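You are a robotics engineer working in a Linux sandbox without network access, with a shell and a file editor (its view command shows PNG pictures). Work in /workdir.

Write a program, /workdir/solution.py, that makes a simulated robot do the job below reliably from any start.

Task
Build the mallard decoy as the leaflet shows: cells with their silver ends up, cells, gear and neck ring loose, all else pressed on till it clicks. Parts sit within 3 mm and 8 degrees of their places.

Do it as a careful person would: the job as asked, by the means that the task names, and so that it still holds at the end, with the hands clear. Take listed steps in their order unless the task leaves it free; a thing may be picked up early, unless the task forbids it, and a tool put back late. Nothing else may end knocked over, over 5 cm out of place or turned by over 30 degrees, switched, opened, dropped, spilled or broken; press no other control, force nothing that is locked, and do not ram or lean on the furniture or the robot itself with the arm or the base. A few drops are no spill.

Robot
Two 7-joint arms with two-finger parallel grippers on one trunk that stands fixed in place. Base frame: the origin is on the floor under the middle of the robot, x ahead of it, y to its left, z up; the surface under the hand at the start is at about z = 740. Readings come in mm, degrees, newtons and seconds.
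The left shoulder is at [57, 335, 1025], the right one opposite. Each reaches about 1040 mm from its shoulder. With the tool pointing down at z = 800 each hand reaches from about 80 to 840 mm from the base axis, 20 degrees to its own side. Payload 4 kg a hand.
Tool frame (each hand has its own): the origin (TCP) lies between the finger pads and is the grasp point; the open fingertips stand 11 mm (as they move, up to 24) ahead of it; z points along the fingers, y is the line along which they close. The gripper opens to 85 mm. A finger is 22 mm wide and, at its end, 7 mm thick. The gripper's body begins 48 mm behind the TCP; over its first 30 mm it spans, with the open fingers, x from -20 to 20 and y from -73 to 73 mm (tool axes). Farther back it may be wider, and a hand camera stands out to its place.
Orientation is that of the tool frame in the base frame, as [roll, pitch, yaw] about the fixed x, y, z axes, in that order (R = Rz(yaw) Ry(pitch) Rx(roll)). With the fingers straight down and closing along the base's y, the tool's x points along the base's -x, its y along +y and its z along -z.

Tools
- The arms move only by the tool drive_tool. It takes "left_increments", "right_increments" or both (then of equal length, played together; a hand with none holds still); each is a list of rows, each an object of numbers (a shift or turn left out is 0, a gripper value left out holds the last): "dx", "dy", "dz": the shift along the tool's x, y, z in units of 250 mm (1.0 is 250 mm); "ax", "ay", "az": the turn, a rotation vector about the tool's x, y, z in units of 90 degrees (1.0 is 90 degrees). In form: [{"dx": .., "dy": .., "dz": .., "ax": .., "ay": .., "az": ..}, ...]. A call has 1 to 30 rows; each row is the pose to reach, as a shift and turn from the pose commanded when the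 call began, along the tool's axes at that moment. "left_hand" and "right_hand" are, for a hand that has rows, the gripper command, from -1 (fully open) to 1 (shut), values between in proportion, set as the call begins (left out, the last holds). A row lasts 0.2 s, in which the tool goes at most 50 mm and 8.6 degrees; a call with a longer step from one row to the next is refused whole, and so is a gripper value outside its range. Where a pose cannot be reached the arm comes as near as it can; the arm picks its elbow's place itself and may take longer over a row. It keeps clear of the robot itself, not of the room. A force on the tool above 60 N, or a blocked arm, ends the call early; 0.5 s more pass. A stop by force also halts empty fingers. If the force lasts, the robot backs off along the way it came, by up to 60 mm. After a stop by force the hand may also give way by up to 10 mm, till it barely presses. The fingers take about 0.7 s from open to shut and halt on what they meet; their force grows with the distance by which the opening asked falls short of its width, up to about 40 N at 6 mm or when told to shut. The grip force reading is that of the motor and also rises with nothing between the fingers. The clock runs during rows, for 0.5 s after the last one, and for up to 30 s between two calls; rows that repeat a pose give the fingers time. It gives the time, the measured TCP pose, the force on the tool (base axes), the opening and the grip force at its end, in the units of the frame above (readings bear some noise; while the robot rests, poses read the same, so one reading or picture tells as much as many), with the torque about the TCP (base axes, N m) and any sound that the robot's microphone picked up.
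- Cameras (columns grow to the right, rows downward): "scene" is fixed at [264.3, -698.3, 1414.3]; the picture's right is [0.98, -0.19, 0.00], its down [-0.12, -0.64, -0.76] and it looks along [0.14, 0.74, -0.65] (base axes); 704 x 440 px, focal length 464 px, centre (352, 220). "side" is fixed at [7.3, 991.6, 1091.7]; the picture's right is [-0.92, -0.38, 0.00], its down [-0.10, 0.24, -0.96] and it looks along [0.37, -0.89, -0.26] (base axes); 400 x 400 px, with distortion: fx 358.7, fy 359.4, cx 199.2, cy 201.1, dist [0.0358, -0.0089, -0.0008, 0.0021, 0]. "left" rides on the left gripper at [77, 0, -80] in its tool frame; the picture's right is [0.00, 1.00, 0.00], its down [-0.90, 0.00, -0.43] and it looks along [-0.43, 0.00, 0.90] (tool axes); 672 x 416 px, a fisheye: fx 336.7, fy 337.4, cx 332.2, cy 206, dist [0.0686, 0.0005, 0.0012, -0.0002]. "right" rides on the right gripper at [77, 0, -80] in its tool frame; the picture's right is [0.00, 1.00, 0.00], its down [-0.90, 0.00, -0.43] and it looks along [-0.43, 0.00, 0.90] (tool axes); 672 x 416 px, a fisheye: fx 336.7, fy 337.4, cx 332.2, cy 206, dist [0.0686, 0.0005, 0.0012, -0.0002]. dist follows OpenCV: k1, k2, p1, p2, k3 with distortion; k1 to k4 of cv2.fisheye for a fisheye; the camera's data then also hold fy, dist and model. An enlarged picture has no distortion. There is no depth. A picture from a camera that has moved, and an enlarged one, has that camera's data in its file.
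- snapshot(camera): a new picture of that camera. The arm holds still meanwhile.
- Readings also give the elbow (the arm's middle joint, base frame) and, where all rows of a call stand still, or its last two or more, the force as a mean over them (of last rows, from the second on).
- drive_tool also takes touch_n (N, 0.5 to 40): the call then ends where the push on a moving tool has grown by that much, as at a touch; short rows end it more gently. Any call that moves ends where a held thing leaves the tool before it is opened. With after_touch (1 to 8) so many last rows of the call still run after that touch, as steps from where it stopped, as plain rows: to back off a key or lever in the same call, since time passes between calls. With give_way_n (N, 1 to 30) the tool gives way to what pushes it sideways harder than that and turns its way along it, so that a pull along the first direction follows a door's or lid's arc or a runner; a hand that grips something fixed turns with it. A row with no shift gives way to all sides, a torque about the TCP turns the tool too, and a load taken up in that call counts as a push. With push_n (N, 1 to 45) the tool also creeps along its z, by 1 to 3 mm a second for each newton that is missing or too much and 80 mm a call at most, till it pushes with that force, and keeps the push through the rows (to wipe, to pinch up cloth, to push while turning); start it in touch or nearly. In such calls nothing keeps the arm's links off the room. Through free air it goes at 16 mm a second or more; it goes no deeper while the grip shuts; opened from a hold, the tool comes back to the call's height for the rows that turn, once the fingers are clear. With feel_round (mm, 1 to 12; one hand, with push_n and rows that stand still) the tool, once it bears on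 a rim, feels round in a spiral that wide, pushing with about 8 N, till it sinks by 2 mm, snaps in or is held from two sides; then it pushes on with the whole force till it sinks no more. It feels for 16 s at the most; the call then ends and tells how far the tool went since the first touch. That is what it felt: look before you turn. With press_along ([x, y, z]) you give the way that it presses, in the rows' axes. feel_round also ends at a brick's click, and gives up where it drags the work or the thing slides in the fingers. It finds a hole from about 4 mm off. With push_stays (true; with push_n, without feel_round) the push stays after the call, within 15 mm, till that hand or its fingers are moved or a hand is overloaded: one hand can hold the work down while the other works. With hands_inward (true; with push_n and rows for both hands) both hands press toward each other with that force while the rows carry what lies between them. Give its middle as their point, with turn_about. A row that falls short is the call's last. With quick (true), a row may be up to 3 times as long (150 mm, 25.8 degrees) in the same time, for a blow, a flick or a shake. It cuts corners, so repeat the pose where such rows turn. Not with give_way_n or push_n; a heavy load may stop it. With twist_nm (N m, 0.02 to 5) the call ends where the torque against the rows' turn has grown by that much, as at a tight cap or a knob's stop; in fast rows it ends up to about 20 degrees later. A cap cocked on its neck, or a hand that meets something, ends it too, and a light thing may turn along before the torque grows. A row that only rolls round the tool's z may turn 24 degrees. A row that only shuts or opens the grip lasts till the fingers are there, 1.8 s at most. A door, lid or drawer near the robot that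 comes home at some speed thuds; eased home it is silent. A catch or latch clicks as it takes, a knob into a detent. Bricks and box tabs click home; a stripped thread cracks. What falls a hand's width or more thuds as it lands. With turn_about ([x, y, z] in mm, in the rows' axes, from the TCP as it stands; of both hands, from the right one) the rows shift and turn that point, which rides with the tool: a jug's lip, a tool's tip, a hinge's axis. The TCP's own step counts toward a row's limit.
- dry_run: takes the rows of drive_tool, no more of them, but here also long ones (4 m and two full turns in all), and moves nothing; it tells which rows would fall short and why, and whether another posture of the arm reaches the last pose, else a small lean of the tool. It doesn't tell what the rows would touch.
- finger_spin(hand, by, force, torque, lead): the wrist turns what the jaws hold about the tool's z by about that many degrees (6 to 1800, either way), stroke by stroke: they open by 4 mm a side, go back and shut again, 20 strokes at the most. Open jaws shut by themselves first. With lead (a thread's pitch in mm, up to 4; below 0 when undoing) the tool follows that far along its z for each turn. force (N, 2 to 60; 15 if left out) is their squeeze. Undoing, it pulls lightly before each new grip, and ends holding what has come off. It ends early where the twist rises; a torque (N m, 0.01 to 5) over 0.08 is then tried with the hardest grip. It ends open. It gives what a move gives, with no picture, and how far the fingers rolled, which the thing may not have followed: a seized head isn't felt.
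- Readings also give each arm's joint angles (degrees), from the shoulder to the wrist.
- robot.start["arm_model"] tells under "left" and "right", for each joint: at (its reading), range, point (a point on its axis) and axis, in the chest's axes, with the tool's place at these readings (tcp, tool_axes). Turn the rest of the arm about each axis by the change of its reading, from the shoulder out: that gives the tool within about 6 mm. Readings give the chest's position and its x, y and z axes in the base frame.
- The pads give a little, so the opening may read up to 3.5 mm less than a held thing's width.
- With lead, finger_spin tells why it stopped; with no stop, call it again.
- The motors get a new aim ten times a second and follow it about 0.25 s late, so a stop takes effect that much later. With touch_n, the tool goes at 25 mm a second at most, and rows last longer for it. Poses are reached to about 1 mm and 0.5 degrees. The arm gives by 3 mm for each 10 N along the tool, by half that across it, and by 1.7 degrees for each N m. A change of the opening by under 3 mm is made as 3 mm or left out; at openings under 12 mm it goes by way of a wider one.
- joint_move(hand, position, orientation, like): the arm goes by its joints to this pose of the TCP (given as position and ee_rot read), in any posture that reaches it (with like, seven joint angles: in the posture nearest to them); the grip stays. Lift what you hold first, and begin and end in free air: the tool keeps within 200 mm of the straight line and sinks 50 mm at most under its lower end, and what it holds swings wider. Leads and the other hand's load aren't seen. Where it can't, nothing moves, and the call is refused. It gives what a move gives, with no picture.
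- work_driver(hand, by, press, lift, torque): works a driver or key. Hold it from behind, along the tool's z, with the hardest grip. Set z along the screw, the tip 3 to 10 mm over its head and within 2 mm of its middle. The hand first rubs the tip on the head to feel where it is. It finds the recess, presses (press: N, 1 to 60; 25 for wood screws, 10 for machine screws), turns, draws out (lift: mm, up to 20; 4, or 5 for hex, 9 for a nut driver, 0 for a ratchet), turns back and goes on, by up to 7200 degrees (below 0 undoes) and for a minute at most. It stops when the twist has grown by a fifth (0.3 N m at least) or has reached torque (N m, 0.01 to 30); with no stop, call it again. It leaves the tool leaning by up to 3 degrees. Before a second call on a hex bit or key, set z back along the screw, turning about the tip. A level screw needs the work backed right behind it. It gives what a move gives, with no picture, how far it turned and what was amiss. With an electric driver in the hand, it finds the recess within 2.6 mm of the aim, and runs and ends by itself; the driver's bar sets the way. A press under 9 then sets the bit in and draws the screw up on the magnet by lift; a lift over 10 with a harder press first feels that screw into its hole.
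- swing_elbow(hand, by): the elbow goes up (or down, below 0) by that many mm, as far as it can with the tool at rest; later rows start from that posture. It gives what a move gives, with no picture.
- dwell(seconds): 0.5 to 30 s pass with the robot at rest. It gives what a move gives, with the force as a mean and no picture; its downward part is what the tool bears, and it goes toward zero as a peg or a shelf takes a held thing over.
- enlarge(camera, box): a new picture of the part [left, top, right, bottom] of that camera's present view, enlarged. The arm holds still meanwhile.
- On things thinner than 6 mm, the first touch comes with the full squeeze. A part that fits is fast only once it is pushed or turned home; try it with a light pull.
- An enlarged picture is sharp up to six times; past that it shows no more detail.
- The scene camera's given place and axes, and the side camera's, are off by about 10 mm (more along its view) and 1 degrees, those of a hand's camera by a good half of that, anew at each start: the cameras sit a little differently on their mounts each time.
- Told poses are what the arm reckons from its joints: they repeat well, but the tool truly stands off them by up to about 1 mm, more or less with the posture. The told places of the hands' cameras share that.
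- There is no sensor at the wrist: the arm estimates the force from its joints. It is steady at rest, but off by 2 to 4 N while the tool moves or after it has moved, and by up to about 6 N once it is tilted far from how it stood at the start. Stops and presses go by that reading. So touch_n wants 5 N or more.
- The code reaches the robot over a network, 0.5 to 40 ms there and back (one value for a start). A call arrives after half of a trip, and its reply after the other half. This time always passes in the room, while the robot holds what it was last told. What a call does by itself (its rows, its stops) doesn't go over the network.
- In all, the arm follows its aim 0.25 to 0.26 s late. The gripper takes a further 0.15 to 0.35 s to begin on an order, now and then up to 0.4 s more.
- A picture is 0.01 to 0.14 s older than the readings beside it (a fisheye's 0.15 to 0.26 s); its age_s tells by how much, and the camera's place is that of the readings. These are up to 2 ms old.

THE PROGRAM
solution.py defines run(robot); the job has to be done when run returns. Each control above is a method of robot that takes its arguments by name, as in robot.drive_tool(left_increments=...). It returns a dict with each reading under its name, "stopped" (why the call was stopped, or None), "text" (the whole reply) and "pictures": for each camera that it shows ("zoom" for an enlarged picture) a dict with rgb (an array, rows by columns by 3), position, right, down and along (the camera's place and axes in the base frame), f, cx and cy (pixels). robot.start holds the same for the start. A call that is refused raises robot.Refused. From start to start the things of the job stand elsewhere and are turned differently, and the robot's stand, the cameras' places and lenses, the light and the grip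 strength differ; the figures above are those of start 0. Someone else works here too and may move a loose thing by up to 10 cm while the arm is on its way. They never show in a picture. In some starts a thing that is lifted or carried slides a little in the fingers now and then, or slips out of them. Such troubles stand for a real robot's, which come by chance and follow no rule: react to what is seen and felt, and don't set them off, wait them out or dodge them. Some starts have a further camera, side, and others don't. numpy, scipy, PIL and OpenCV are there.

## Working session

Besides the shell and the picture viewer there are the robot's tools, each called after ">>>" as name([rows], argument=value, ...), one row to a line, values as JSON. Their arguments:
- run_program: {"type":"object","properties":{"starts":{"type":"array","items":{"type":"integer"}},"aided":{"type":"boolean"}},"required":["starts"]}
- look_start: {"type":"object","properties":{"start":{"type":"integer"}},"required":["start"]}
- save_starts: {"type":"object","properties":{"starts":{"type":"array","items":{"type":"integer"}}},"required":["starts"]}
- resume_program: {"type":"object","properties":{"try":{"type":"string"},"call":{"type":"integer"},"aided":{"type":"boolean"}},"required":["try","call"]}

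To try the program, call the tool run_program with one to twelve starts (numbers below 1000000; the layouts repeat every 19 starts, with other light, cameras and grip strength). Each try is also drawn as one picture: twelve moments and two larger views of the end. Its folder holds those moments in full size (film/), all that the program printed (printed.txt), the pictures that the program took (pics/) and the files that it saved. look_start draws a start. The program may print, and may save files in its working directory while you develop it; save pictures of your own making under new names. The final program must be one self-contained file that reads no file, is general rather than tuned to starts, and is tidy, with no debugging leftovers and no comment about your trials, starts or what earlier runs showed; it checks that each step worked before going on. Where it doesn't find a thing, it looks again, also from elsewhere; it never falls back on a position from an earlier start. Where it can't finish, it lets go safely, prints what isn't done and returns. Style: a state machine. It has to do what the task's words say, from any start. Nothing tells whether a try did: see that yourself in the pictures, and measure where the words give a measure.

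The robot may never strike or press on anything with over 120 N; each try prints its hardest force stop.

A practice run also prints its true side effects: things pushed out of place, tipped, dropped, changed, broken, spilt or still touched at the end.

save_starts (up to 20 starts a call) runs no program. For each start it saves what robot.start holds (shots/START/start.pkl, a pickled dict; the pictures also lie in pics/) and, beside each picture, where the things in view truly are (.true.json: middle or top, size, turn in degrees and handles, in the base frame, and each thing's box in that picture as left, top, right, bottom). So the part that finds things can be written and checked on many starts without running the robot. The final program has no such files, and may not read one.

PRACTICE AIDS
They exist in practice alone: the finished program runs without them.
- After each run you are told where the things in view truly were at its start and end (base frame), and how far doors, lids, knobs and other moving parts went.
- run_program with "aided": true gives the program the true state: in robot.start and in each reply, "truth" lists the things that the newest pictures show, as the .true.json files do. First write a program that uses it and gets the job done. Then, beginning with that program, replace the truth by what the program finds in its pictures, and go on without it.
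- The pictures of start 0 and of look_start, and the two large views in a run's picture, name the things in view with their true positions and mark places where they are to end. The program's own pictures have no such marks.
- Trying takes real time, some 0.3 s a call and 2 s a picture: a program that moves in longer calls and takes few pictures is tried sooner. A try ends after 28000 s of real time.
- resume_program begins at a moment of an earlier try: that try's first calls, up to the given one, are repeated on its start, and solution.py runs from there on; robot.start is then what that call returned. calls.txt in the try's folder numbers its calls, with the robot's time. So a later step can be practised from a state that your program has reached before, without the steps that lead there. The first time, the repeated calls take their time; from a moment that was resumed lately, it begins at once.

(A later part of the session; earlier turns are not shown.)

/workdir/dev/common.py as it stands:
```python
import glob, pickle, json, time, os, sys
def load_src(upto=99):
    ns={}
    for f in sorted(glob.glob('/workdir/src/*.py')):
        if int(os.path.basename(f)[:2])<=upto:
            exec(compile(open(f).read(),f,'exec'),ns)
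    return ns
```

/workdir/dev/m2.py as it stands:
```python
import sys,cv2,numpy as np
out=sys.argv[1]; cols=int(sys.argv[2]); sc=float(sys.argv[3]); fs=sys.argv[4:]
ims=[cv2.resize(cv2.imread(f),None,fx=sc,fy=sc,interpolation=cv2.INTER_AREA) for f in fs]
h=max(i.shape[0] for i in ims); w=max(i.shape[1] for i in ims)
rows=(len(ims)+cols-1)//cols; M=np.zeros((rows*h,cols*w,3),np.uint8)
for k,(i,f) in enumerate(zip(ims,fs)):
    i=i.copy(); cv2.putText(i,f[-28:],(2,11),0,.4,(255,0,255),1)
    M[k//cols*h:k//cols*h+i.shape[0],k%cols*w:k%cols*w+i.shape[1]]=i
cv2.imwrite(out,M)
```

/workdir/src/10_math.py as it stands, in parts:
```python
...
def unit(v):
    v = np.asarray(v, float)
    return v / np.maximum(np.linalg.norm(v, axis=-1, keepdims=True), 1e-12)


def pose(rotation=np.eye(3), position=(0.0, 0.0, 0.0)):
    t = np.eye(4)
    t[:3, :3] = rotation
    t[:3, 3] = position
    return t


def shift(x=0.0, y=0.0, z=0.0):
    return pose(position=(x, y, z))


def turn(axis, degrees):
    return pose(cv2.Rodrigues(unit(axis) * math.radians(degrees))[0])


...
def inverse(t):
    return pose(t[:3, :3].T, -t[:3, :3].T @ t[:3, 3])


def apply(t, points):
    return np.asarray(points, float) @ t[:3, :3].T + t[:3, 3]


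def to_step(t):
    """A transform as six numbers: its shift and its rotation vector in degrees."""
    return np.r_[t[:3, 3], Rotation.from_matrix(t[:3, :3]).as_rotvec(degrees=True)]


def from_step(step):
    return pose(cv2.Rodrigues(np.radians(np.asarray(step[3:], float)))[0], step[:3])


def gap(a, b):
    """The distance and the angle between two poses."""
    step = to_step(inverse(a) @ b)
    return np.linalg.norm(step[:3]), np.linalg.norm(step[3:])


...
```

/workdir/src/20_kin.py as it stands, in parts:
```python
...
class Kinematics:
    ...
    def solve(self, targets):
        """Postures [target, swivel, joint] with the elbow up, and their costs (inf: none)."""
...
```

```bash
cd /workdir; cut -c1-260 runs/008_start3/printed.txt | head -50; ls runs/008_start3 | tr '\n' ' '
```

```text
jm right 11.1 [399.8, -519.9, 1119.7] err [-0.2 -0.1  0.3  0.  -0.2  0. ] F [2.0, 0.5, 0.3] w 85.1 0.0 None 
jm left 14.8 [480.7, -31.1, 1069.7] err [-0.26 -0.66  0.3  -0.1  -0.1  -0.2 ] F [2.3, 0.6, 0.1] w 85.1 0.0 None 
jm left 19.4 [480.7, -31.0, 1069.9] err [ 0.49 -0.49  0.1  -0.1  -0.    0.  ] F [1.3, -0.7, -0.2] w 85.1 0.0 None 
jm left 23.9 [479.3, -31.0, 1069.7] err [-0.61 -0.35  0.3  -0.1  -0.1   0.1 ] F [0.0, 0.7, -0.4] w 85.1 0.0 None 
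jm left 28.5 [480.1, -31.1, 1070.2] err [-0.12  0.07 -0.2  -0.2  -0.    0.3 ] F [1.9, -0.4, -1.7] w 85.1 0.1 None 
jm left 40.3 [303.1, -6.3, 1021.9] err [ 0.38 -0.03 -0.04 -0.05 -0.14  0.25] F [1.5, 0.2, -0.3] w 85.1 0.0 None 
jm left 46.8 [455.5, 145.4, 1022.0] err [ 0.11  0.48  0.15 -0.02  0.11  0.12] F [0.9, -1.7, -1.0] w 85.1 0.1 None 
no IK [310.55 157.88 964.02]
jm left 49.3 [480.0, 270.2, 910.2] err [ 0.22  0.   -0.7  -0.08  0.13 -0.06] F [1.8, 0.2, 0.8] w 85.1 0.1 None 
jm left 55.6 [404.1, -138.4, 1053.8] err [0.56 0.06 0.16 0.09 0.09 0.02] F [1.1, -1.4, -2.3] w 85.1 0.1 None 
jm left 60.2 [537.8, 77.2, 1025.0] err [-0.12 -0.63 -0.33 -0.08 -0.22 -0.15] F [1.5, 0.2, -0.1] w 85.1 0.0 None 
jm left 65.4 [287.8, -67.7, 926.8] err [ 0.35 -0.45 -0.32  0.07 -0.22  0.11] F [1.5, 0.1, -2.4] w 85.1 0.1 None 
(672, 672, 3) 474.7 401.9 435.0 1.41 times; it has an f, cx and cy of its own
(672, 672, 3) 689.6 294.4 473.4
(672, 672, 3) 208.6 328.6 333.1
jm left 71.8 [480.3, -30.7, 1069.9] err [ 0.3 -0.3  0.1  0.3  0.   0. ] F [-0.1, -0.6, -1.5] w 85.1 0.1 None 
grip left 73.6 [480.3, -30.9, 1069.9] err [ 0.3 -0.1  0.1 -0.1  0.1  0. ] F [0.3, -0.5, -1.0] w 0.0 31.3 None 
go left 75.7 [480.2, 61.0, 939.9] err [ 0.2  0.   0.1 -0.1  0.1  0.1] F [0.2, -1.9, -0.9] w 0.0 31.3 None 
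go left 77.0 [479.6, 60.7, 868.1] err [-0.4  0.3 -0.4 -0.1  0.1  0.1] F [-0.3, -1.1, -0.7] w 0.0 31.1 None 
deck left 80.1 [480.2, 60.8, 848.6] err [  0.2   0.2 -25.9  -0.    0.1   0.1] F [-0.5, -1.4, -0.2] w 0.0 30.7 stopped in row 13 (left hand): the force on the tool changed by as much as was asked; the commanded pose now lies on the row's line, as far along as t
deck15 left 83.2 [480.3, 60.8, 848.6] err [ 0.1 -0.   0.   0.  -0.1 -0. ] F [-4.1, 1.4, 15.6] w 0.0 31.5 None 
deck30 left 86.3 [480.3, 60.8, 848.6] err [0. 0. 0. 0. 0. 0.] F [-7.5, 3.8, 30.1] w 0.0 30.8 None 
deck45 left 89.5 [480.3, 60.7, 848.6] err [ 0.   0.1  0.  -0.   0.  -0.1] F [-11.1, 6.3, 44.3] w 0.0 30.9 None 
[{'name': 'decoy hull', 'centre': [480.0, -31.0, 802.0], 'size': [272.0, 178.0, 125.0], 'yaw': -90.0, 'tilt': 0, 'foot_top_z': [740.0, 865.0]}]
go left 90.8 [480.3, 60.7, 848.6] err [ 0.  0. 20.  0.  0.  0.] F [-3.0, 0.0, 8.8] w 0.0 30.6 None 
go left 92.1 [479.4, 61.5, 915.3] err [-0.6 -0.5 24.7 -0.1  0.2  0.1] F [0.1, 1.2, -0.8] w 0.0 30.7 None 
go left 94.6 [479.2, -138.4, 914.3] err [-0.8  0.  25.7  0.1  0.1  0.1] F [1.3, 1.5, -0.1] w 0.0 30.1 None 
go left 95.5 [479.2, -138.1, 889.3] err [-0.8 -0.3 25.4  0.   0.1  0. ] F [0.3, 0.5, -1.6] w 0.0 30.6 None 
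neck left 100.6 [479.7, -138.0, 844.5] err [-0.3 -0.4 25.2  0.   0.1  0. ] F [-0.2, -1.3, -0.9] w 0.0 30.9 None 
neck15 left 103.7 [479.5, -137.9, 766.0] err [ -0.5  -0.5 103.7  -0.    0.1   0.1] F [0.9, 0.7, 0.1] w 0.0 30.7 None 
neck30 left 106.8 [480.0, -138.2, 763.6] err [ 0.5  0.3  2.4 -0.2 -0.   0. ] F [-6.9, 9.5, 29.5] w 0.0 31.0 None 
neck45 left 110.0 [480.1, -138.3, 763.6] err [0.1 0.1 0.  0.1 0.  0. ] F [-12.2, 16.1, 45.3] w 0.0 31.2 None 
[{'name': 'decoy hull', 'centre': [569.0, -53.0, 802.0], 'size': [272.0, 178.0, 125.0], 'yaw': -89.0, 'tilt': 0, 'foot_top_z': [740.0, 865.0]}]
go left 111.3 [480.0, -138.3, 763.7] err [-0.13 -0.03 19.9  -0.1  -0.   -0.  ] F [-2.4, 4.1, 14.4] w 0.0 30.8 None 
go left 113.4 [479.5, -138.2, 911.5] err [-0.5 -0.2 28.5  0.   0.2 -0. ] F [1.5, -1.4, -0.3] w 0.0 30.9 None 
go left 115.3 [557.5, -22.6, 911.1] err [-0.5 -0.2 28.9 -0.2 -0.   0.1] F [0.4, -0.2, 0.7] w 0.0 30.2 None 
go left 116.5 [557.7, -22.8, 873.7] err [-0.3  0.  -6.   0.1  0.   0. ] F [0.7, 1.1, 0.1] w 0.0 30.6 stopped in row 4 (left hand): the force on the tool passed its limit at 60 N (the readings are from after the stop); the commanded pose is now the measured one
wing left 117.8 [557.8, -22.7, 873.7] err [ -0.2  -0.1 -51.    0.1   0.    0. ] F [0.3, 1.4, 0.6] w 0.0 30.7 stopped in row 4 (left hand): the force on the tool changed by as much as was asked; the commanded pose now lies on the row's line, as far along as the
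wing15 left 120.9 [557.7, -22.7, 873.7] err [-0.1  0.   0.  -0.1  0.4 -0. ] F [-4.2, 4.6, 14.6] w 0.0 30.3 None {'stops so far': '1, the hardest at 60 N'}
wing30 left 124.0 [557.5, -22.7, 873.6] err [-0.2  0.   0.1 -0.   0.4  0. ] F [-9.8, 8.6, 30.4] w 0.0 30.5 None {'stops so far': '1, the hardest at 60 N'}
wing45 left 127.1 [557.3, -22.7, 873.5] err [-0.2  0.   0.1  0.   0.4  0. ] F [-14.9, 12.1, 44.8] w 0.0 30.9 None {'stops so far': '1, the hardest at 60 N'}
[{'name': 'decoy hull', 'centre': [569.0, -53.0, 802.0], 'size': [272.0, 178.0, 125.0], 'yaw': -89.0, 'tilt': 0, 'foot_top_z': [740.0, 865.0]}]
go left 128.4 [557.7, -22.7, 873.6] err [-0.02 -0.   19.9   0.1  -0.8   0.  ] F [-4.7, 5.0, 16.4] w 0.0 30.4 None {'stops so far': '1, the hardest at 60 N'}
go left 129.6 [559.4, -22.8, 908.9] err [ 1.4  0.  31.1  0.1 -1.3  0. ] F [0.7, -0.2, 1.5] w 0.0 30.9 None {'stops so far': '1, the hardest at 60 N'}
go left 131.5 [481.3, 91.3, 911.1] err [ 1.3 -0.7 28.9 -0.  -1.2 -0. ] F [1.2, 0.8, 0.3] w 0.0 30.2 None {'stops so far': '1, the hardest at 60 N'}
go left 132.8 [480.6, 90.7, 849.9] err [ 0.6 -0.1 29.8  0.1 -1.4  0. ] F [2.1, -1.4, -0.2] w 0.0 31.0 None {'stops so far': '1, the hardest at 60 N'}
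tail left 137.9 [479.8, 90.9, 805.2] err [-0.2 -0.3 29.5  0.1 -1.3  0. ] F [1.0, -0.6, -1.0] w 0.0 30.4 None {'stops so far': '1, the hardest at 60 N'}
tail15 left 141.0 [478.5, 90.5, 763.8] err [-1.5  0.1 70.9  0.1 -1.  -0.1] F [-2.2, 3.0, 15.3] w 0.0 30.5 None {'stops so far': '1, the hardest at 60 N'}
tail30 left 144.1 [478.4, 90.5, 763.7] err [-0.1  0.   0.1  0.   0.3 -0. ] F [-6.4, 5.3, 29.2] w 0.0 30.8 None {'stops so far': '1, the hardest at 60 N'}
tail45 left 147.2 [478.2, 90.5, 763.6] err [-0.2 -0.   0.1 -0.   0.3 -0. ] F [-10.9, 8.0, 44.9] w 0.0 30.5 None {'stops so far': '1, the hardest at 60 N'}
calls.txt film film.png ho0_all.pkl ho0_all.png ho0_front.pkl ho0_front.png ho0_rear.pkl ho0_rear.png ho1_all.pkl ho1_all.png ho1_front.pkl ho1_front.png ho1_rear.pkl ho1_rear.png ho3_all.pkl ho3_all.png ho3_front.pkl ho3_front.png ho3_rear.pkl ho3_rear.png ho4_all.pkl ho4_all.png ho4_front.pkl ho4_front.png ho4_rear.pkl ho4_rear.png ho5_all.pkl ho5_all.png ho5_front.pkl ho5_front.png ho5_rear.pkl ho5_rear.png ho6_all.pkl ho6_all.png ho6_front.pkl ho6_front.png ho6_rear.pkl ho6_rear.png hr0_all.pkl hr0_all.png hr0_front.pkl hr0_front.png hr0_rear.pkl hr0_rear.png hr1_all.pkl hr1_all.png hr1_front.pkl hr1_front.png hr1_rear.pkl hr1_rear.png hr2_all.pkl hr2_all.png hr2_front.pkl hr2_front.png hr2_rear.pkl hr2_rear.png hr3_all.pkl hr3_all.png hr3_front.pkl hr3_front.png hr3_rear.pkl hr3_rear.png pics printed.txt solution.py 
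```

View /workdir/runs/008_start3/film.png

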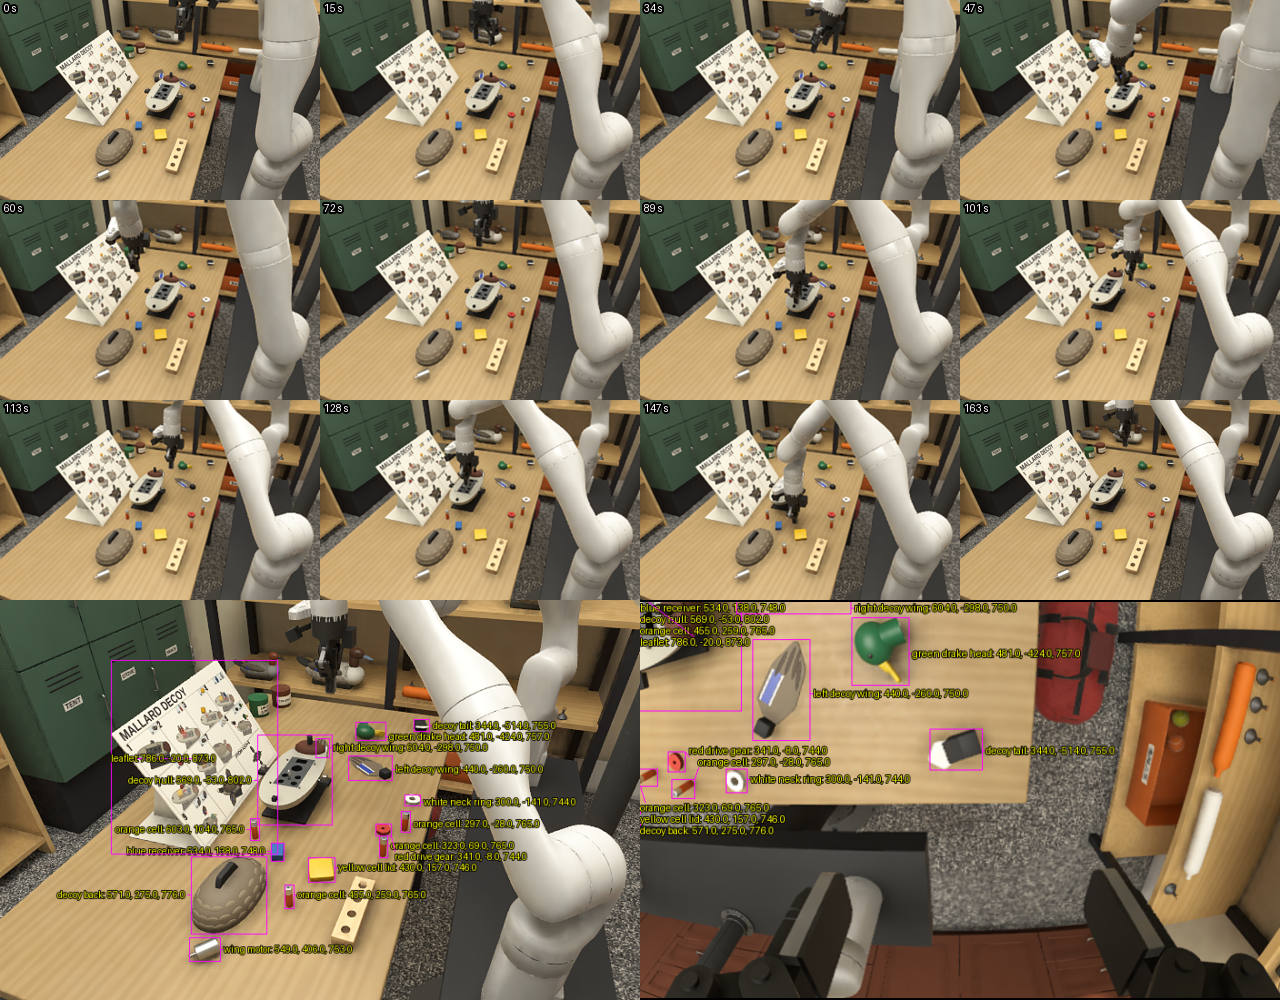

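```bash
cd /workdir; python dev/m2.py view/m1.png 3 0.9 runs/008_start3/ho{3,6}_{all,rear,front}.png; grep -n "push_n" runs/008_start3/calls.txt | head -3 | cut -c1-600
```

```text
(no output)
```

View /workdir/view/m1.png

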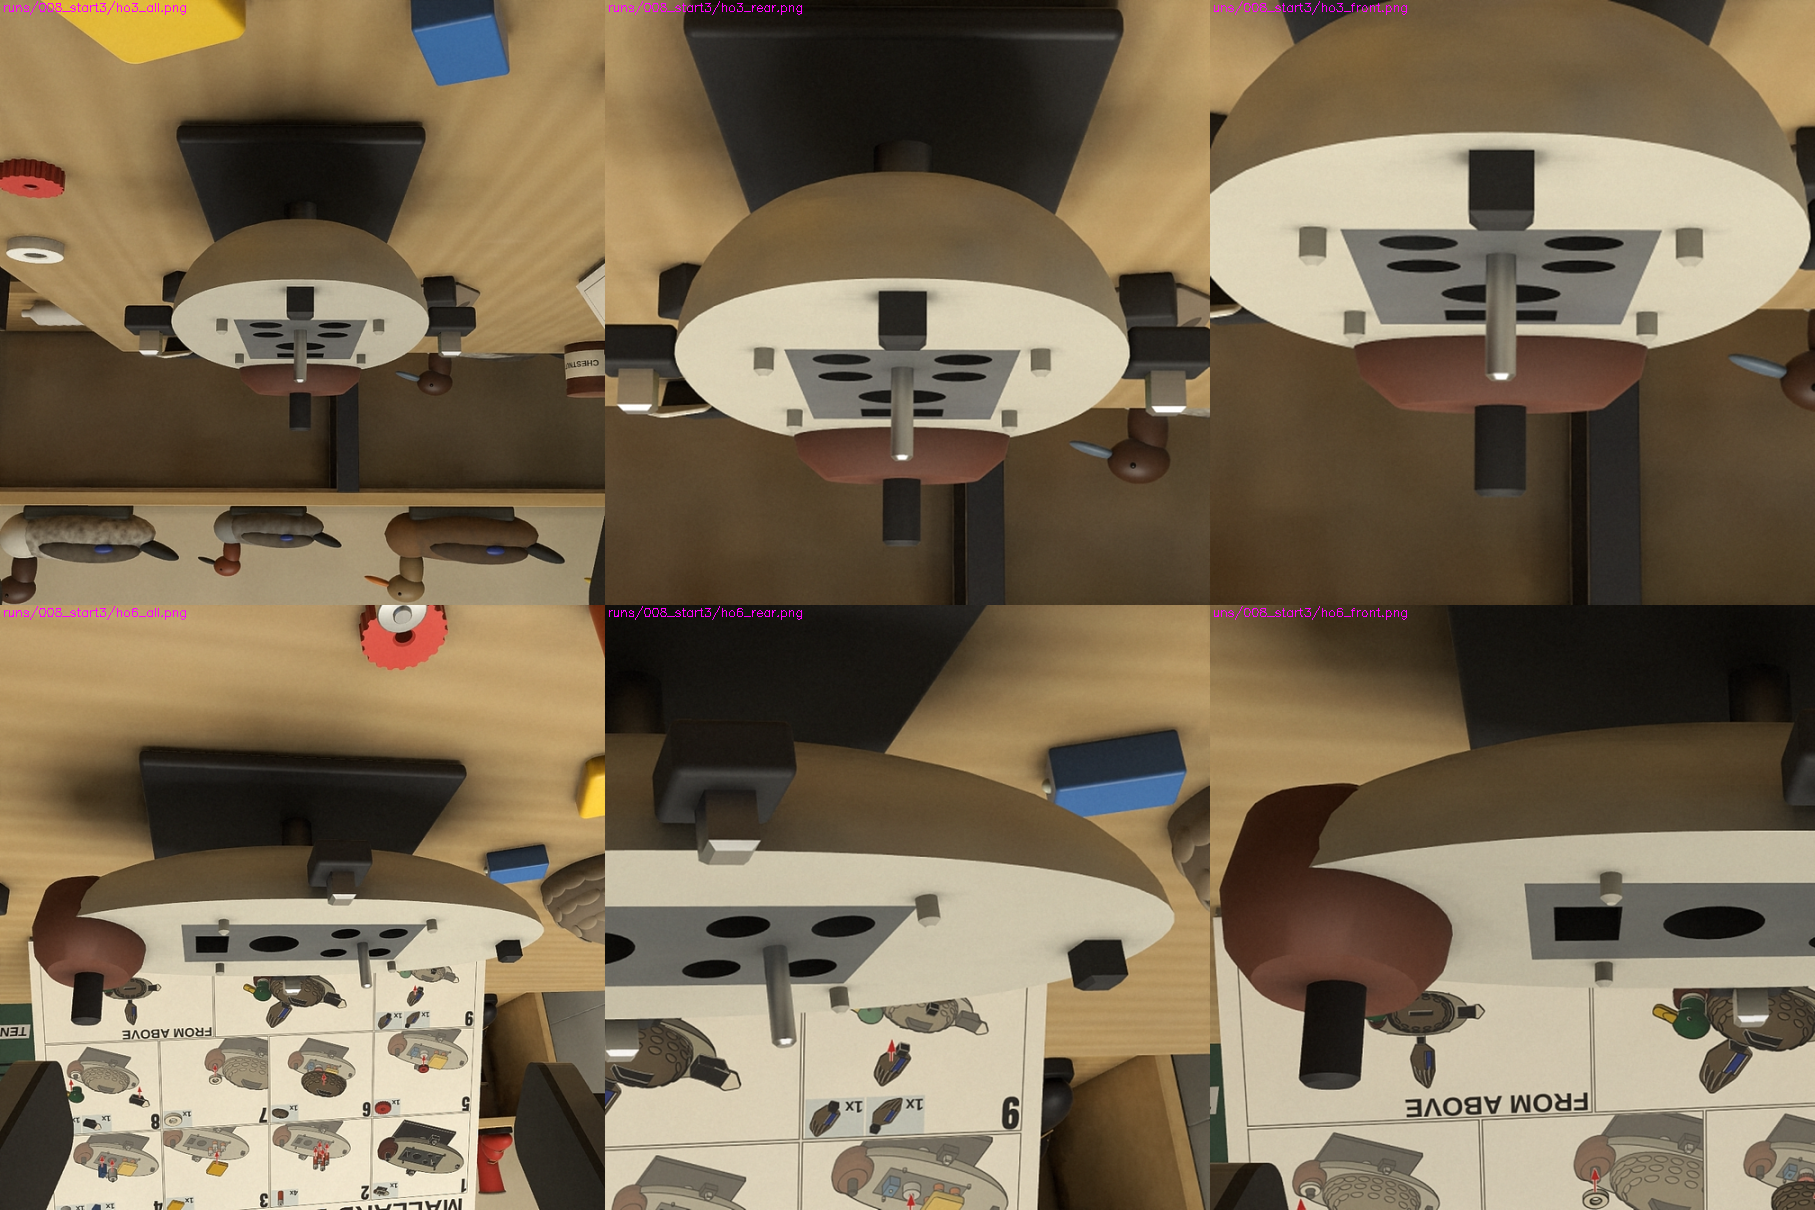

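```bash
cd /workdir; cat > src/30_shapes.py <<'E'
# ----------------------------------------------------------------------------
# Shapes: a body is a set of convex solids, with lines that show on their faces
# ----------------------------------------------------------------------------


def oval(a, b, z, at=(0.0, 0.0), sides=32, power=2.0):
    t = np.arange(sides) * 2 * np.pi / sides
    c, s = np.cos(t), np.sin(t)
    r = (np.abs(c) ** power + np.abs(s) ** power) ** (-1.0 / power)
    return np.column_stack([at[0] + a * r * c, at[1] + b * r * s, np.full(sides, float(z))])


def circle(r, z, at=(0.0, 0.0)):
    return oval(r, r, z, at)


def oblong(a, b, z, at=(0.0, 0.0), corner=0.0):
    """A rectangle with half sides a and b."""
    t = np.radians(np.linspace(0.0, 90.0, 5) if corner else np.zeros(1))
    quarters = [(sx * (a - corner) + corner * np.cos(t + k * np.pi / 2),
                 sy * (b - corner) + corner * np.sin(t + k * np.pi / 2))
                for k, (sx, sy) in enumerate(((1, 1), (-1, 1), (-1, -1), (1, -1)))]
    x, y = np.concatenate(quarters, 1)
    return np.column_stack([at[0] + x, at[1] + y, np.full(len(x), float(z))])


def rod(r, low, high, at=(0.0, 0.0), top=0.0, bottom=0.0):
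    """A cylinder with chamfers at its top and bottom."""
    rings = ((r - bottom, low), (r, low + bottom), (r, high - top), (r - top, high))
    return np.vstack([circle(radius, z, at) for radius, z in rings])


def peg(half, low, high, at, top):
    return np.vstack([oblong(half, half, low, at), oblong(half, half, high - top, at),
                      oblong(half - top, half - top, high, at)])


def brick(a, b, low, high, at=(0.0, 0.0), edge=0.0, corner=0.0):
    """A box with half sides a and b and with rounded edges."""
    corner = max(corner, edge)
    rings = []
    for t in np.radians((0.0, 45.0, 90.0) if edge else (0.0,)):
        inset, rise = edge * (1 - math.cos(t)), edge * (1 - math.sin(t))
        rings += [oblong(a - inset, b - inset, z, at, corner - inset + 1e-9 * bool(corner))
                  for z in (low + rise, high - rise)]
    return np.vstack(rings)


def egg(a, b, c, centre, low=-90.0, high=90.0, sides=24, power=2.0):
    """An ellipsoid between two latitudes."""
    latitudes = np.radians(np.linspace(low, high, sides // 2 + 1))
    return np.vstack([oval(a * math.cos(t), b * math.cos(t), c * math.sin(t), sides=sides, power=power)
                      for t in latitudes]) + centre


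class Body:
    """The outlines of solids and the closed lines are traced in pictures; bulk only fills space."""

    def __init__(self, solids, lines=(), bulk=()):
        pieces = [np.asarray(p, float) for p in (*solids, *lines)]
        self.vertices = np.vstack(pieces) if pieces else np.zeros((0, 3))
        ends = np.cumsum([len(p) for p in pieces], dtype=int)
        loops = [np.arange(end - len(p), end) for p, end in zip(pieces, ends)]
        self.outlines, self.lines = loops[:len(solids)], loops[len(solids):]
        self.solids = [np.asarray(p, float) for p in (*solids, *bulk)]
        planes = [np.unique(ConvexHull(p).equations.round(5), axis=0) for p in self.solids]
        self.planes = np.vstack(planes).astype(np.float32)
        self.first_planes = np.cumsum([0] + [len(p) for p in planes[:-1]])
        self.points = np.vstack(self.solids)
        self.centre = (self.points.min(0) + self.points.max(0)) / 2
        self.radius = np.linalg.norm(self.points - self.centre, axis=1).max()

    def hides(self, eye, points, margin=-0.12):
        """Whether the body lies between the eye and each point (all in the body's frame)."""
        height = (self.planes[:, :3] @ eye + self.planes[:, 3] - margin).astype(np.float32)
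        slope = (points - eye).astype(np.float32) @ self.planes[:, :3].T
        slope[slope == 0] = 1e-9
        crossing = -height / slope
        enter = np.maximum.reduceat(np.where(slope < 0, crossing, 0.0), self.first_planes, 1)
        leave = np.minimum.reduceat(np.where(slope > 0, crossing, 1.0), self.first_planes, 1)
        return (np.maximum(enter, 0.0) < np.minimum(leave, 1.0)).any(1)

    def distance(self, points):
        """A lower bound of each point's distance from the body, below 0 inside it."""
        heights = points.astype(np.float32) @ self.planes[:, :3].T + self.planes[:, 3]
        return np.maximum.reduceat(heights, self.first_planes, 1).min(1)


E
cat > src/40_vision.py <<'E'
# ----------------------------------------------------------------------------
# Fitting bodies to the edges in pictures
# ----------------------------------------------------------------------------


class View:
    """A pinhole picture, with the pose of its camera and the things that may hide others."""

    FAINT_EDGE = 0.16
    ORIENTATIONS = 8

    def __init__(self, picture, camera, blockers=()):
        self.rgb = picture["rgb"]
        self.focal, self.middle = picture["f"], np.array([picture["cx"], picture["cy"]]) - 0.5
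        self.size = np.array(self.rgb.shape[1::-1])
        self.camera, self.blockers = camera, list(blockers)
        tone = cv2.GaussianBlur(np.sqrt(self.rgb.astype(np.float32) + 8.0), (0, 0), 1.3)
        gx, gy = (cv2.Sobel(tone, -1, *order, scale=1 / 8) for order in ((1, 0), (0, 1)))
        self.tensor = np.dstack([(gx * gx).sum(2), (gx * gy).sum(2), (gy * gy).sum(2)])
        self.coarse_maps = {}

    def project(self, points):
        local = (points - self.camera[:3, 3]) @ self.camera[:3, :3]
        return self.focal * local[..., :2] / np.maximum(local[..., 2:], 1.0) + self.middle

    def onto_level(self, pixels, z):
        """Where the rays of pixels meet the level z."""
        flat = (np.asarray(pixels, float) - self.middle) / self.focal
        rays = flat @ self.camera[:3, :2].T + self.camera[:3, 2]
        return self.camera[:3, 3] + rays * (z - self.camera[2, 3]) / np.minimum(rays[..., 2:], -0.05)

    def scale(self, point):
        """Pixels per millimetre at a point."""
        return self.focal / max((point - self.camera[:3, 3]) @ self.camera[:3, 2], 30.0)

    def frames(self, pixels, border=4.0):
        return ((pixels > border) & (pixels < self.size - 1 - border)).all(-1)

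    def hidden(self, points, margin=1.0):
        hidden = np.zeros(len(points), bool)
        for body, place in self.blockers:
            into = inverse(place)
            hidden |= body.hides(apply(into, self.camera[:3, 3]), apply(into, points), margin)
        return hidden

    @staticmethod
    def across(tensor, nx, ny):
        """The squared contrast of edges that face the way (nx, ny)."""
        along = tensor[..., 0] * nx * nx + 2 * tensor[..., 1] * nx * ny + tensor[..., 2] * ny * ny
        return np.maximum(4 * along - 3 * (tensor[..., 0] + tensor[..., 2]), 0.0)

    def coarse_edges(self, cell):
        """Edge evidence for each orientation, on a grid of cells that many pixels wide."""
        if cell not in self.coarse_maps:
            maps = []
            for t in np.arange(self.ORIENTATIONS) * np.pi / self.ORIENTATIONS:
                contrast = self.across(self.tensor, np.float32(math.cos(t)), np.float32(math.sin(t)))
                evidence = cv2.dilate(contrast / (contrast + np.float32(4 * self.FAINT_EDGE ** 2)),
                                      np.ones((cell | 1, cell | 1), np.uint8))[::cell, ::cell]
                maps.append(np.pad(cv2.GaussianBlur(evidence, (3, 3), 0.7), 1, constant_values=0.1))
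            self.coarse_maps[cell] = np.array(maps)
        return self.coarse_maps[cell]

    def edges_near(self, pixels, normals, reach, keep=5):
        """Offsets and strengths of the edges that cross each normal within reach pixels."""
        steps = np.arange(-reach - 1, reach + 2, dtype=np.float32)
        grid = (pixels[:, None] + steps[:, None] * normals[:, None]).astype(np.float32)
        tensor = cv2.remap(self.tensor, grid, None, cv2.INTER_LINEAR)
        contrast = np.sqrt(self.across(tensor, normals[:, :1], normals[:, 1:]))
        before, here, after = contrast[:, :-2], contrast[:, 1:-1], contrast[:, 2:]
        strength = np.where((here > before) & (here >= after), here ** 2 / (here ** 2 + self.FAINT_EDGE ** 2), 0.0)
        offsets = steps[1:-1] + 0.5 * (before - after) / np.minimum(before - 2 * here + after, -1e-6)
        best = np.argsort(-strength * (1.0 - 0.5 * np.abs(steps[1:-1]) / reach), 1)[:, :keep]
        return np.take_along_axis(offsets, best, 1), np.take_along_axis(strength, best, 1)


def trace(view, body, place, count, framed=True):
    """About count points on the visible edges of a body, and the edges' normals in the picture.

    Also gives the share of the edges that is neither hidden by other things nor out of the picture.
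    """
    vertices = apply(place, body.vertices)
    pixels = view.project(vertices)
    loops = [loop[cv2.convexHull(pixels[loop].astype(np.float32), returnPoints=False)[:, 0]]
             for loop in body.outlines] + body.lines
    starts, ends = np.concatenate(loops), np.concatenate([np.roll(loop, -1) for loop in loops])
    chords = pixels[ends] - pixels[starts]
    lengths = np.linalg.norm(chords, axis=1)
    reached = np.cumsum(lengths)
    marks = (np.arange(count) + 0.5) * reached[-1] / count
    side = np.searchsorted(reached, marks)
    back = ((reached[side] - marks) / lengths[side])[:, None]
    points = vertices[ends[side]] * (1 - back) + vertices[starts[side]] * back
    into = inverse(place)
    own = ~body.hides(apply(into, view.camera[:3, 3]), apply(into, points))
    seen = own & ~view.hidden(points) & (view.frames(view.project(points)) | (not framed))
    normals = unit(chords[side] @ [[0.0, 1.0], [-1.0, 0.0]])
    if TRACE_HOOK: TRACE_HOOK[:] = [starts[side][seen], ends[side][seen], back[seen]]
    return points[seen], normals[seen], seen.sum() / max(own.sum(), 1)


TRACE_HOOK = []


def search(view, body, guess, axes, span, keep=3):
    """The best poses on a grid round the guess: span gives the shifts and turns along the axes."""
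    scale = view.scale(apply(guess, body.centre))
    cell = int(max(3.0, scale * max(1.0, body.radius / 30.0, max(span[:3]) / 14.0)))
    maps, step = view.coarse_edges(cell), cell / scale
    arm = body.radius + np.linalg.norm(apply(guess, body.centre) - axes[:3, 3])
    pitches = [step] * 3 + [math.degrees(1.5 * step / arm)] * 3
    ranges = [np.linspace(-s, s, 2 * math.ceil(s / p - 0.3) + 1) if s > 0.3 * p else np.zeros(1)
              for s, p in zip(span, pitches)]
    shifts = np.stack(np.meshgrid(*ranges[:3]), -1).reshape(-1, 3) @ axes[:3, :3].T
    found = []
    for twist in np.stack(np.meshgrid(*ranges[3:]), -1).reshape(-1, 3):
        place = axes @ from_step(np.r_[0.0, 0.0, 0.0, twist]) @ inverse(axes) @ guess
        points, normals, _ = trace(view, body, place, int(60 + 25 * len(body.lines) ** 0.8), framed=False)
        if len(points) < 10:
            continue
        kinds = np.rint(np.arctan2(normals[:, 1], normals[:, 0]) / np.pi * len(maps)).astype(int) % len(maps)
        cells = np.rint(view.project(points + shifts[:, None]) / cell).astype(int) + 1
        cells = np.clip(cells, 0, np.array(maps.shape[:0:-1]) - 1)
        merit = maps[kinds, cells[..., 1], cells[..., 0]].mean(1)
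        found.append((merit.max(), shift(*shifts[merit.argmax()]) @ place))
    best = []
    for _, place in sorted(found, key=lambda f: -f[0]):
        if len(best) < keep and all(gap(place, other)[1] > 2.5 * pitches[3] for other in best):
            best.append(place)
    return best, step


class Fit:
    """A body's pose, how well the pictures bear it out (0 to 1), and how much of it they show."""

    def __init__(self, place, support=0.0, share=0.0, information=None):
        self.place, self.support, self.share, self.information = place, support, share, information


def refine(views, body, place, axes, spread, reach=2.0, prior=None, count=400):
    """Pulls a pose onto the edges within reach mm; spread is the prior's width along the axes."""
    prior = place if prior is None else prior
    stiffness = np.diag(1.0 / np.maximum(spread, 1e-3) ** 2)
    noise = max(0.12, 0.9 / views[0].scale(apply(place, body.centre)))
    for width in (max(reach, 3 * noise), max(reach / 3, 2 * noise), 2 * noise):
        rows, offsets, strengths, shares = [], [], [], []
        for view in views:
            points, normals, share = trace(view, body, place, count)
            shares.append(share)
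            if len(points) == 0:
                continue
            scale, pixels = view.scale(apply(place, body.centre)), view.project(points)
            moves = [axes[:3, k] for k in range(3)]
            moves += [np.cross(axes[:3, k], points - axes[:3, 3]) * np.pi / 180 for k in range(3)]
            rows.append(np.stack([((view.project(points + 0.01 * m) - pixels) * normals).sum(1)
                                  for m in moves], 1) / (0.01 * scale))
            near, strength = view.edges_near(pixels, normals, math.ceil(2 * width * scale) + 2)
            offsets.append(near / scale)
            strengths.append(strength)
        if sum(len(r) for r in rows) < 12:
            return Fit(place)
        rows, offsets, strengths = np.vstack(rows), np.vstack(offsets), np.vstack(strengths)
        strayed = to_step(inverse(axes) @ place @ inverse(prior) @ axes)
        step = np.zeros(6)
        for sigma in np.geomspace(width, max(width / 3, noise), 8):
            match = strengths * np.exp(-0.5 * ((offsets - (rows @ step)[:, None]) / sigma) ** 2)
            weights = match / (match.sum(1, keepdims=True) + 0.15) * 30.0 / (count * noise ** 2)
            information = rows.T @ (rows * weights.sum(1)[:, None])
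            step = np.linalg.solve(information + stiffness, rows.T @ (weights * offsets).sum(1) - stiffness @ strayed)
        place = axes @ from_step(step) @ inverse(axes) @ place
    misfit = (offsets - (rows @ step)[:, None]) / max(0.3, 1.5 * noise)
    return Fit(place, (strengths * np.exp(-0.5 * misfit ** 2)).max(1).mean(), max(shares), information)


E
cat > dev/vis.py <<'E'
import sys; sys.path.insert(0,'/workdir/dev')
from common import *
globals().update(load_src(int(os.environ.get('UPTO',49))))
np.set_printoptions(precision=2,suppress=True,linewidth=200)
NOM = np.array([77,0,-80.])
def cam_of(p,fix=np.eye(4)):
    R=np.column_stack([p['right'],p['down'],p['along']]); u,_,vt=np.linalg.svd(R); R=u@vt
    return pose(R,apply(p['T'],NOM))@fix
def loadview(f,fix=np.eye(4)):
    p=pickle.load(open(f,'rb')); v=View(p,cam_of(p,fix)); v.p=p; v.name=f; return v
def overlay(view,items,n=1500,z=1.5,crop=False):
    im=cv2.resize(view.rgb[...,::-1],None,fx=z,fy=z,interpolation=cv2.INTER_CUBIC); allp=[]
    for body,place in items:
        pts,nm,_=trace(view,body,place,n)
        for u,v in (view.project(pts)+.5)*z-.5:
            cv2.circle(im,(int(round(u)),int(round(v))),0,(255,0,255),-1); allp.append((u,v))
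    if crop and allp:
        a=np.array(allp); c=(a.min(0)+a.max(0))/2; r=(a.max(0)-a.min(0)).max()/2+15
        im=cv2.getRectSubPix(im,(int(2*r),int(2*r)),tuple(c))
    return im
def sheet(ims,out,cols=3,size=620):
    ims=[cv2.resize(i,(size,size),interpolation=cv2.INTER_AREA) if i.shape[0]!=size else i for i in ims]
    while len(ims)%cols: ims.append(np.zeros_like(ims[0]))
    cv2.imwrite(out,np.vstack([np.hstack(ims[i:i+cols]) for i in range(0,len(ims),cols)]))
E
cat > dev/fit_hull.py <<'E'
from vis import *
P0=dict(da=130,db=57,pl0=-53,pl1=71,plw=29.5,cx0=-38,cx1=-13,cy=15.7,cr=7.5,postx=-25.5,postr=3,posth=118,mx=23,mr=13.3,rx=56,ra=8.3,rb=13.2,
 pinx=52,piny=34,pinr=2.7,pinh=93,tx=-110,th=5,ttop=97,tch=1.5,nx=115,nr=7,ntop=125,wy=77,wx=0,wh=5,wtop=94,wch=1.5,wb=12,wb1=82,wb0=68,ba=85,bb=55,bh=8,bx=0,
 brx=113,bra=29,brb=39,brc=30,brz=82,brlat=40,bowl=35)
def build(p):
    g=type('o',(),p); D=85.
    bowl=egg(g.da,g.db,g.bowl,(0,0,D),-90,0,48)
    solids=[rod(g.postr,D,g.posth,(g.postx,0),1.2),peg(g.th,D,g.ttop,(g.tx,0),g.tch),rod(g.nr,100,g.ntop,(g.nx,0),1.2),brick(g.ba,g.bb,0,g.bh,(g.bx,0),2.5),bowl,
        egg(g.bra,g.brb,g.brc,(g.brx,0,g.brz),-60,g.brlat)]
    solids+=[rod(g.pinr,D,g.pinh,(sx*g.pinx,sy*g.piny),1.2) for sx in(1,-1) for sy in(1,-1)]
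    for s in(1,-1): solids+=[peg(g.wh,g.wb1,g.wtop,(g.wx,s*g.wy),g.wch),brick(g.wb,g.wb,g.wb0,g.wb1,(g.wx,s*g.wy),2)]
    lines=[oval(g.da,g.db,D,sides=48),oblong((g.pl1-g.pl0)/2,g.plw,D,((g.pl1+g.pl0)/2,0)),circle(g.mr,D,(g.mx,0)),oblong(g.ra,g.rb,D,(g.rx,0))]
    lines+=[circle(g.cr,D,(x,s*g.cy)) for x in(g.cx0,g.cx1) for s in(1,-1)]
    return Body(solids,lines)
if __name__=='__main__':
    B=build(P0); H=shift(480,-31,740)@turn(Z,-90)@shift(-8,0,0); ims=[]
    for f in sorted(glob.glob('runs/008_start3/h*_all.pkl')):
        v=loadview(f); t=time.time(); ax=H@shift(0,0,85)
        c,st=search(v,B,H,ax,(12,12,0,0,0,3),1); t1=time.time()
        r=refine([v],B,c[0],ax,(10,10,10,1,1,3),st)
        print(f,st,to_step(inverse(ax)@r.place@shift(0,0,85)),r.support,r.share,t1-t,time.time()-t1)
        ims.append(overlay(v,[(B,r.place)],crop=True))
    sheet([ims[i] for i in(0,2,4,5,6,8)],'view/m1.png')
E
python dev/fit_hull.py
```

```text
runs/008_start3/ho0_all.pkl 4.45094177059311 [-3.29 -3.66 11.5   1.65  1.49  1.  ] 0.40524455264154213 1.0 0.03236651420593262 0.0170440673828125
runs/008_start3/ho1_all.pkl 4.431051785683328 [-5.9  -5.75  9.33 -0.48  0.59 -0.24] 0.40037284670234213 1.0 0.024252653121948242 0.017055988311767578
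runs/008_start3/ho3_all.pkl 4.30396313630734 [-11.11  -1.58   8.46   0.18  -0.    -0.21] 0.45132363451332086 1.0 0.03195595741271973 0.020371675491333008
runs/008_start3/ho4_all.pkl 4.470499783175583 [ 0.52 -0.02 10.07  1.18  0.07  0.04] 0.3847388818068634 1.0 0.026266098022460938 0.016797780990600586
runs/008_start3/ho5_all.pkl 4.520183740743908 [-8.02  0.12 12.79 -2.65  1.65 -1.97] 0.27708494476150813 1.0 0.023567914962768555 0.01707148551940918
runs/008_start3/ho6_all.pkl 4.550273629972213 [ 3.44 -2.11  7.47  1.82  0.4   0.76] 0.40614532622123944 1.0 0.02693486213684082 0.016892671585083008
runs/008_start3/hr0_all.pkl 4.185077178384633 [-2.48  3.56  9.07  0.72 -0.92 -0.06] 0.4287479390788655 1.0 0.027433395385742188 0.015351295471191406
runs/008_start3/hr1_all.pkl 4.192035228301096 [-3.73 -0.15  9.9  -0.65 -0.49 -0.13] 0.4003346729011105 1.0 0.029502153396606445 0.017447948455810547
runs/008_start3/hr2_all.pkl 4.185728971569506 [-0.58  1.51 29.03 -0.69  0.26 -0.11] 0.3191316370223287 1.0 0.029942035675048828 0.018921852111816406
runs/008_start3/hr3_all.pkl 4.17672439700939 [ 1.1  -0.93 14.07 -0.49  0.76  0.75] 0.26704842681124996 1.0 0.029428482055664062 0.017393827438354492
```

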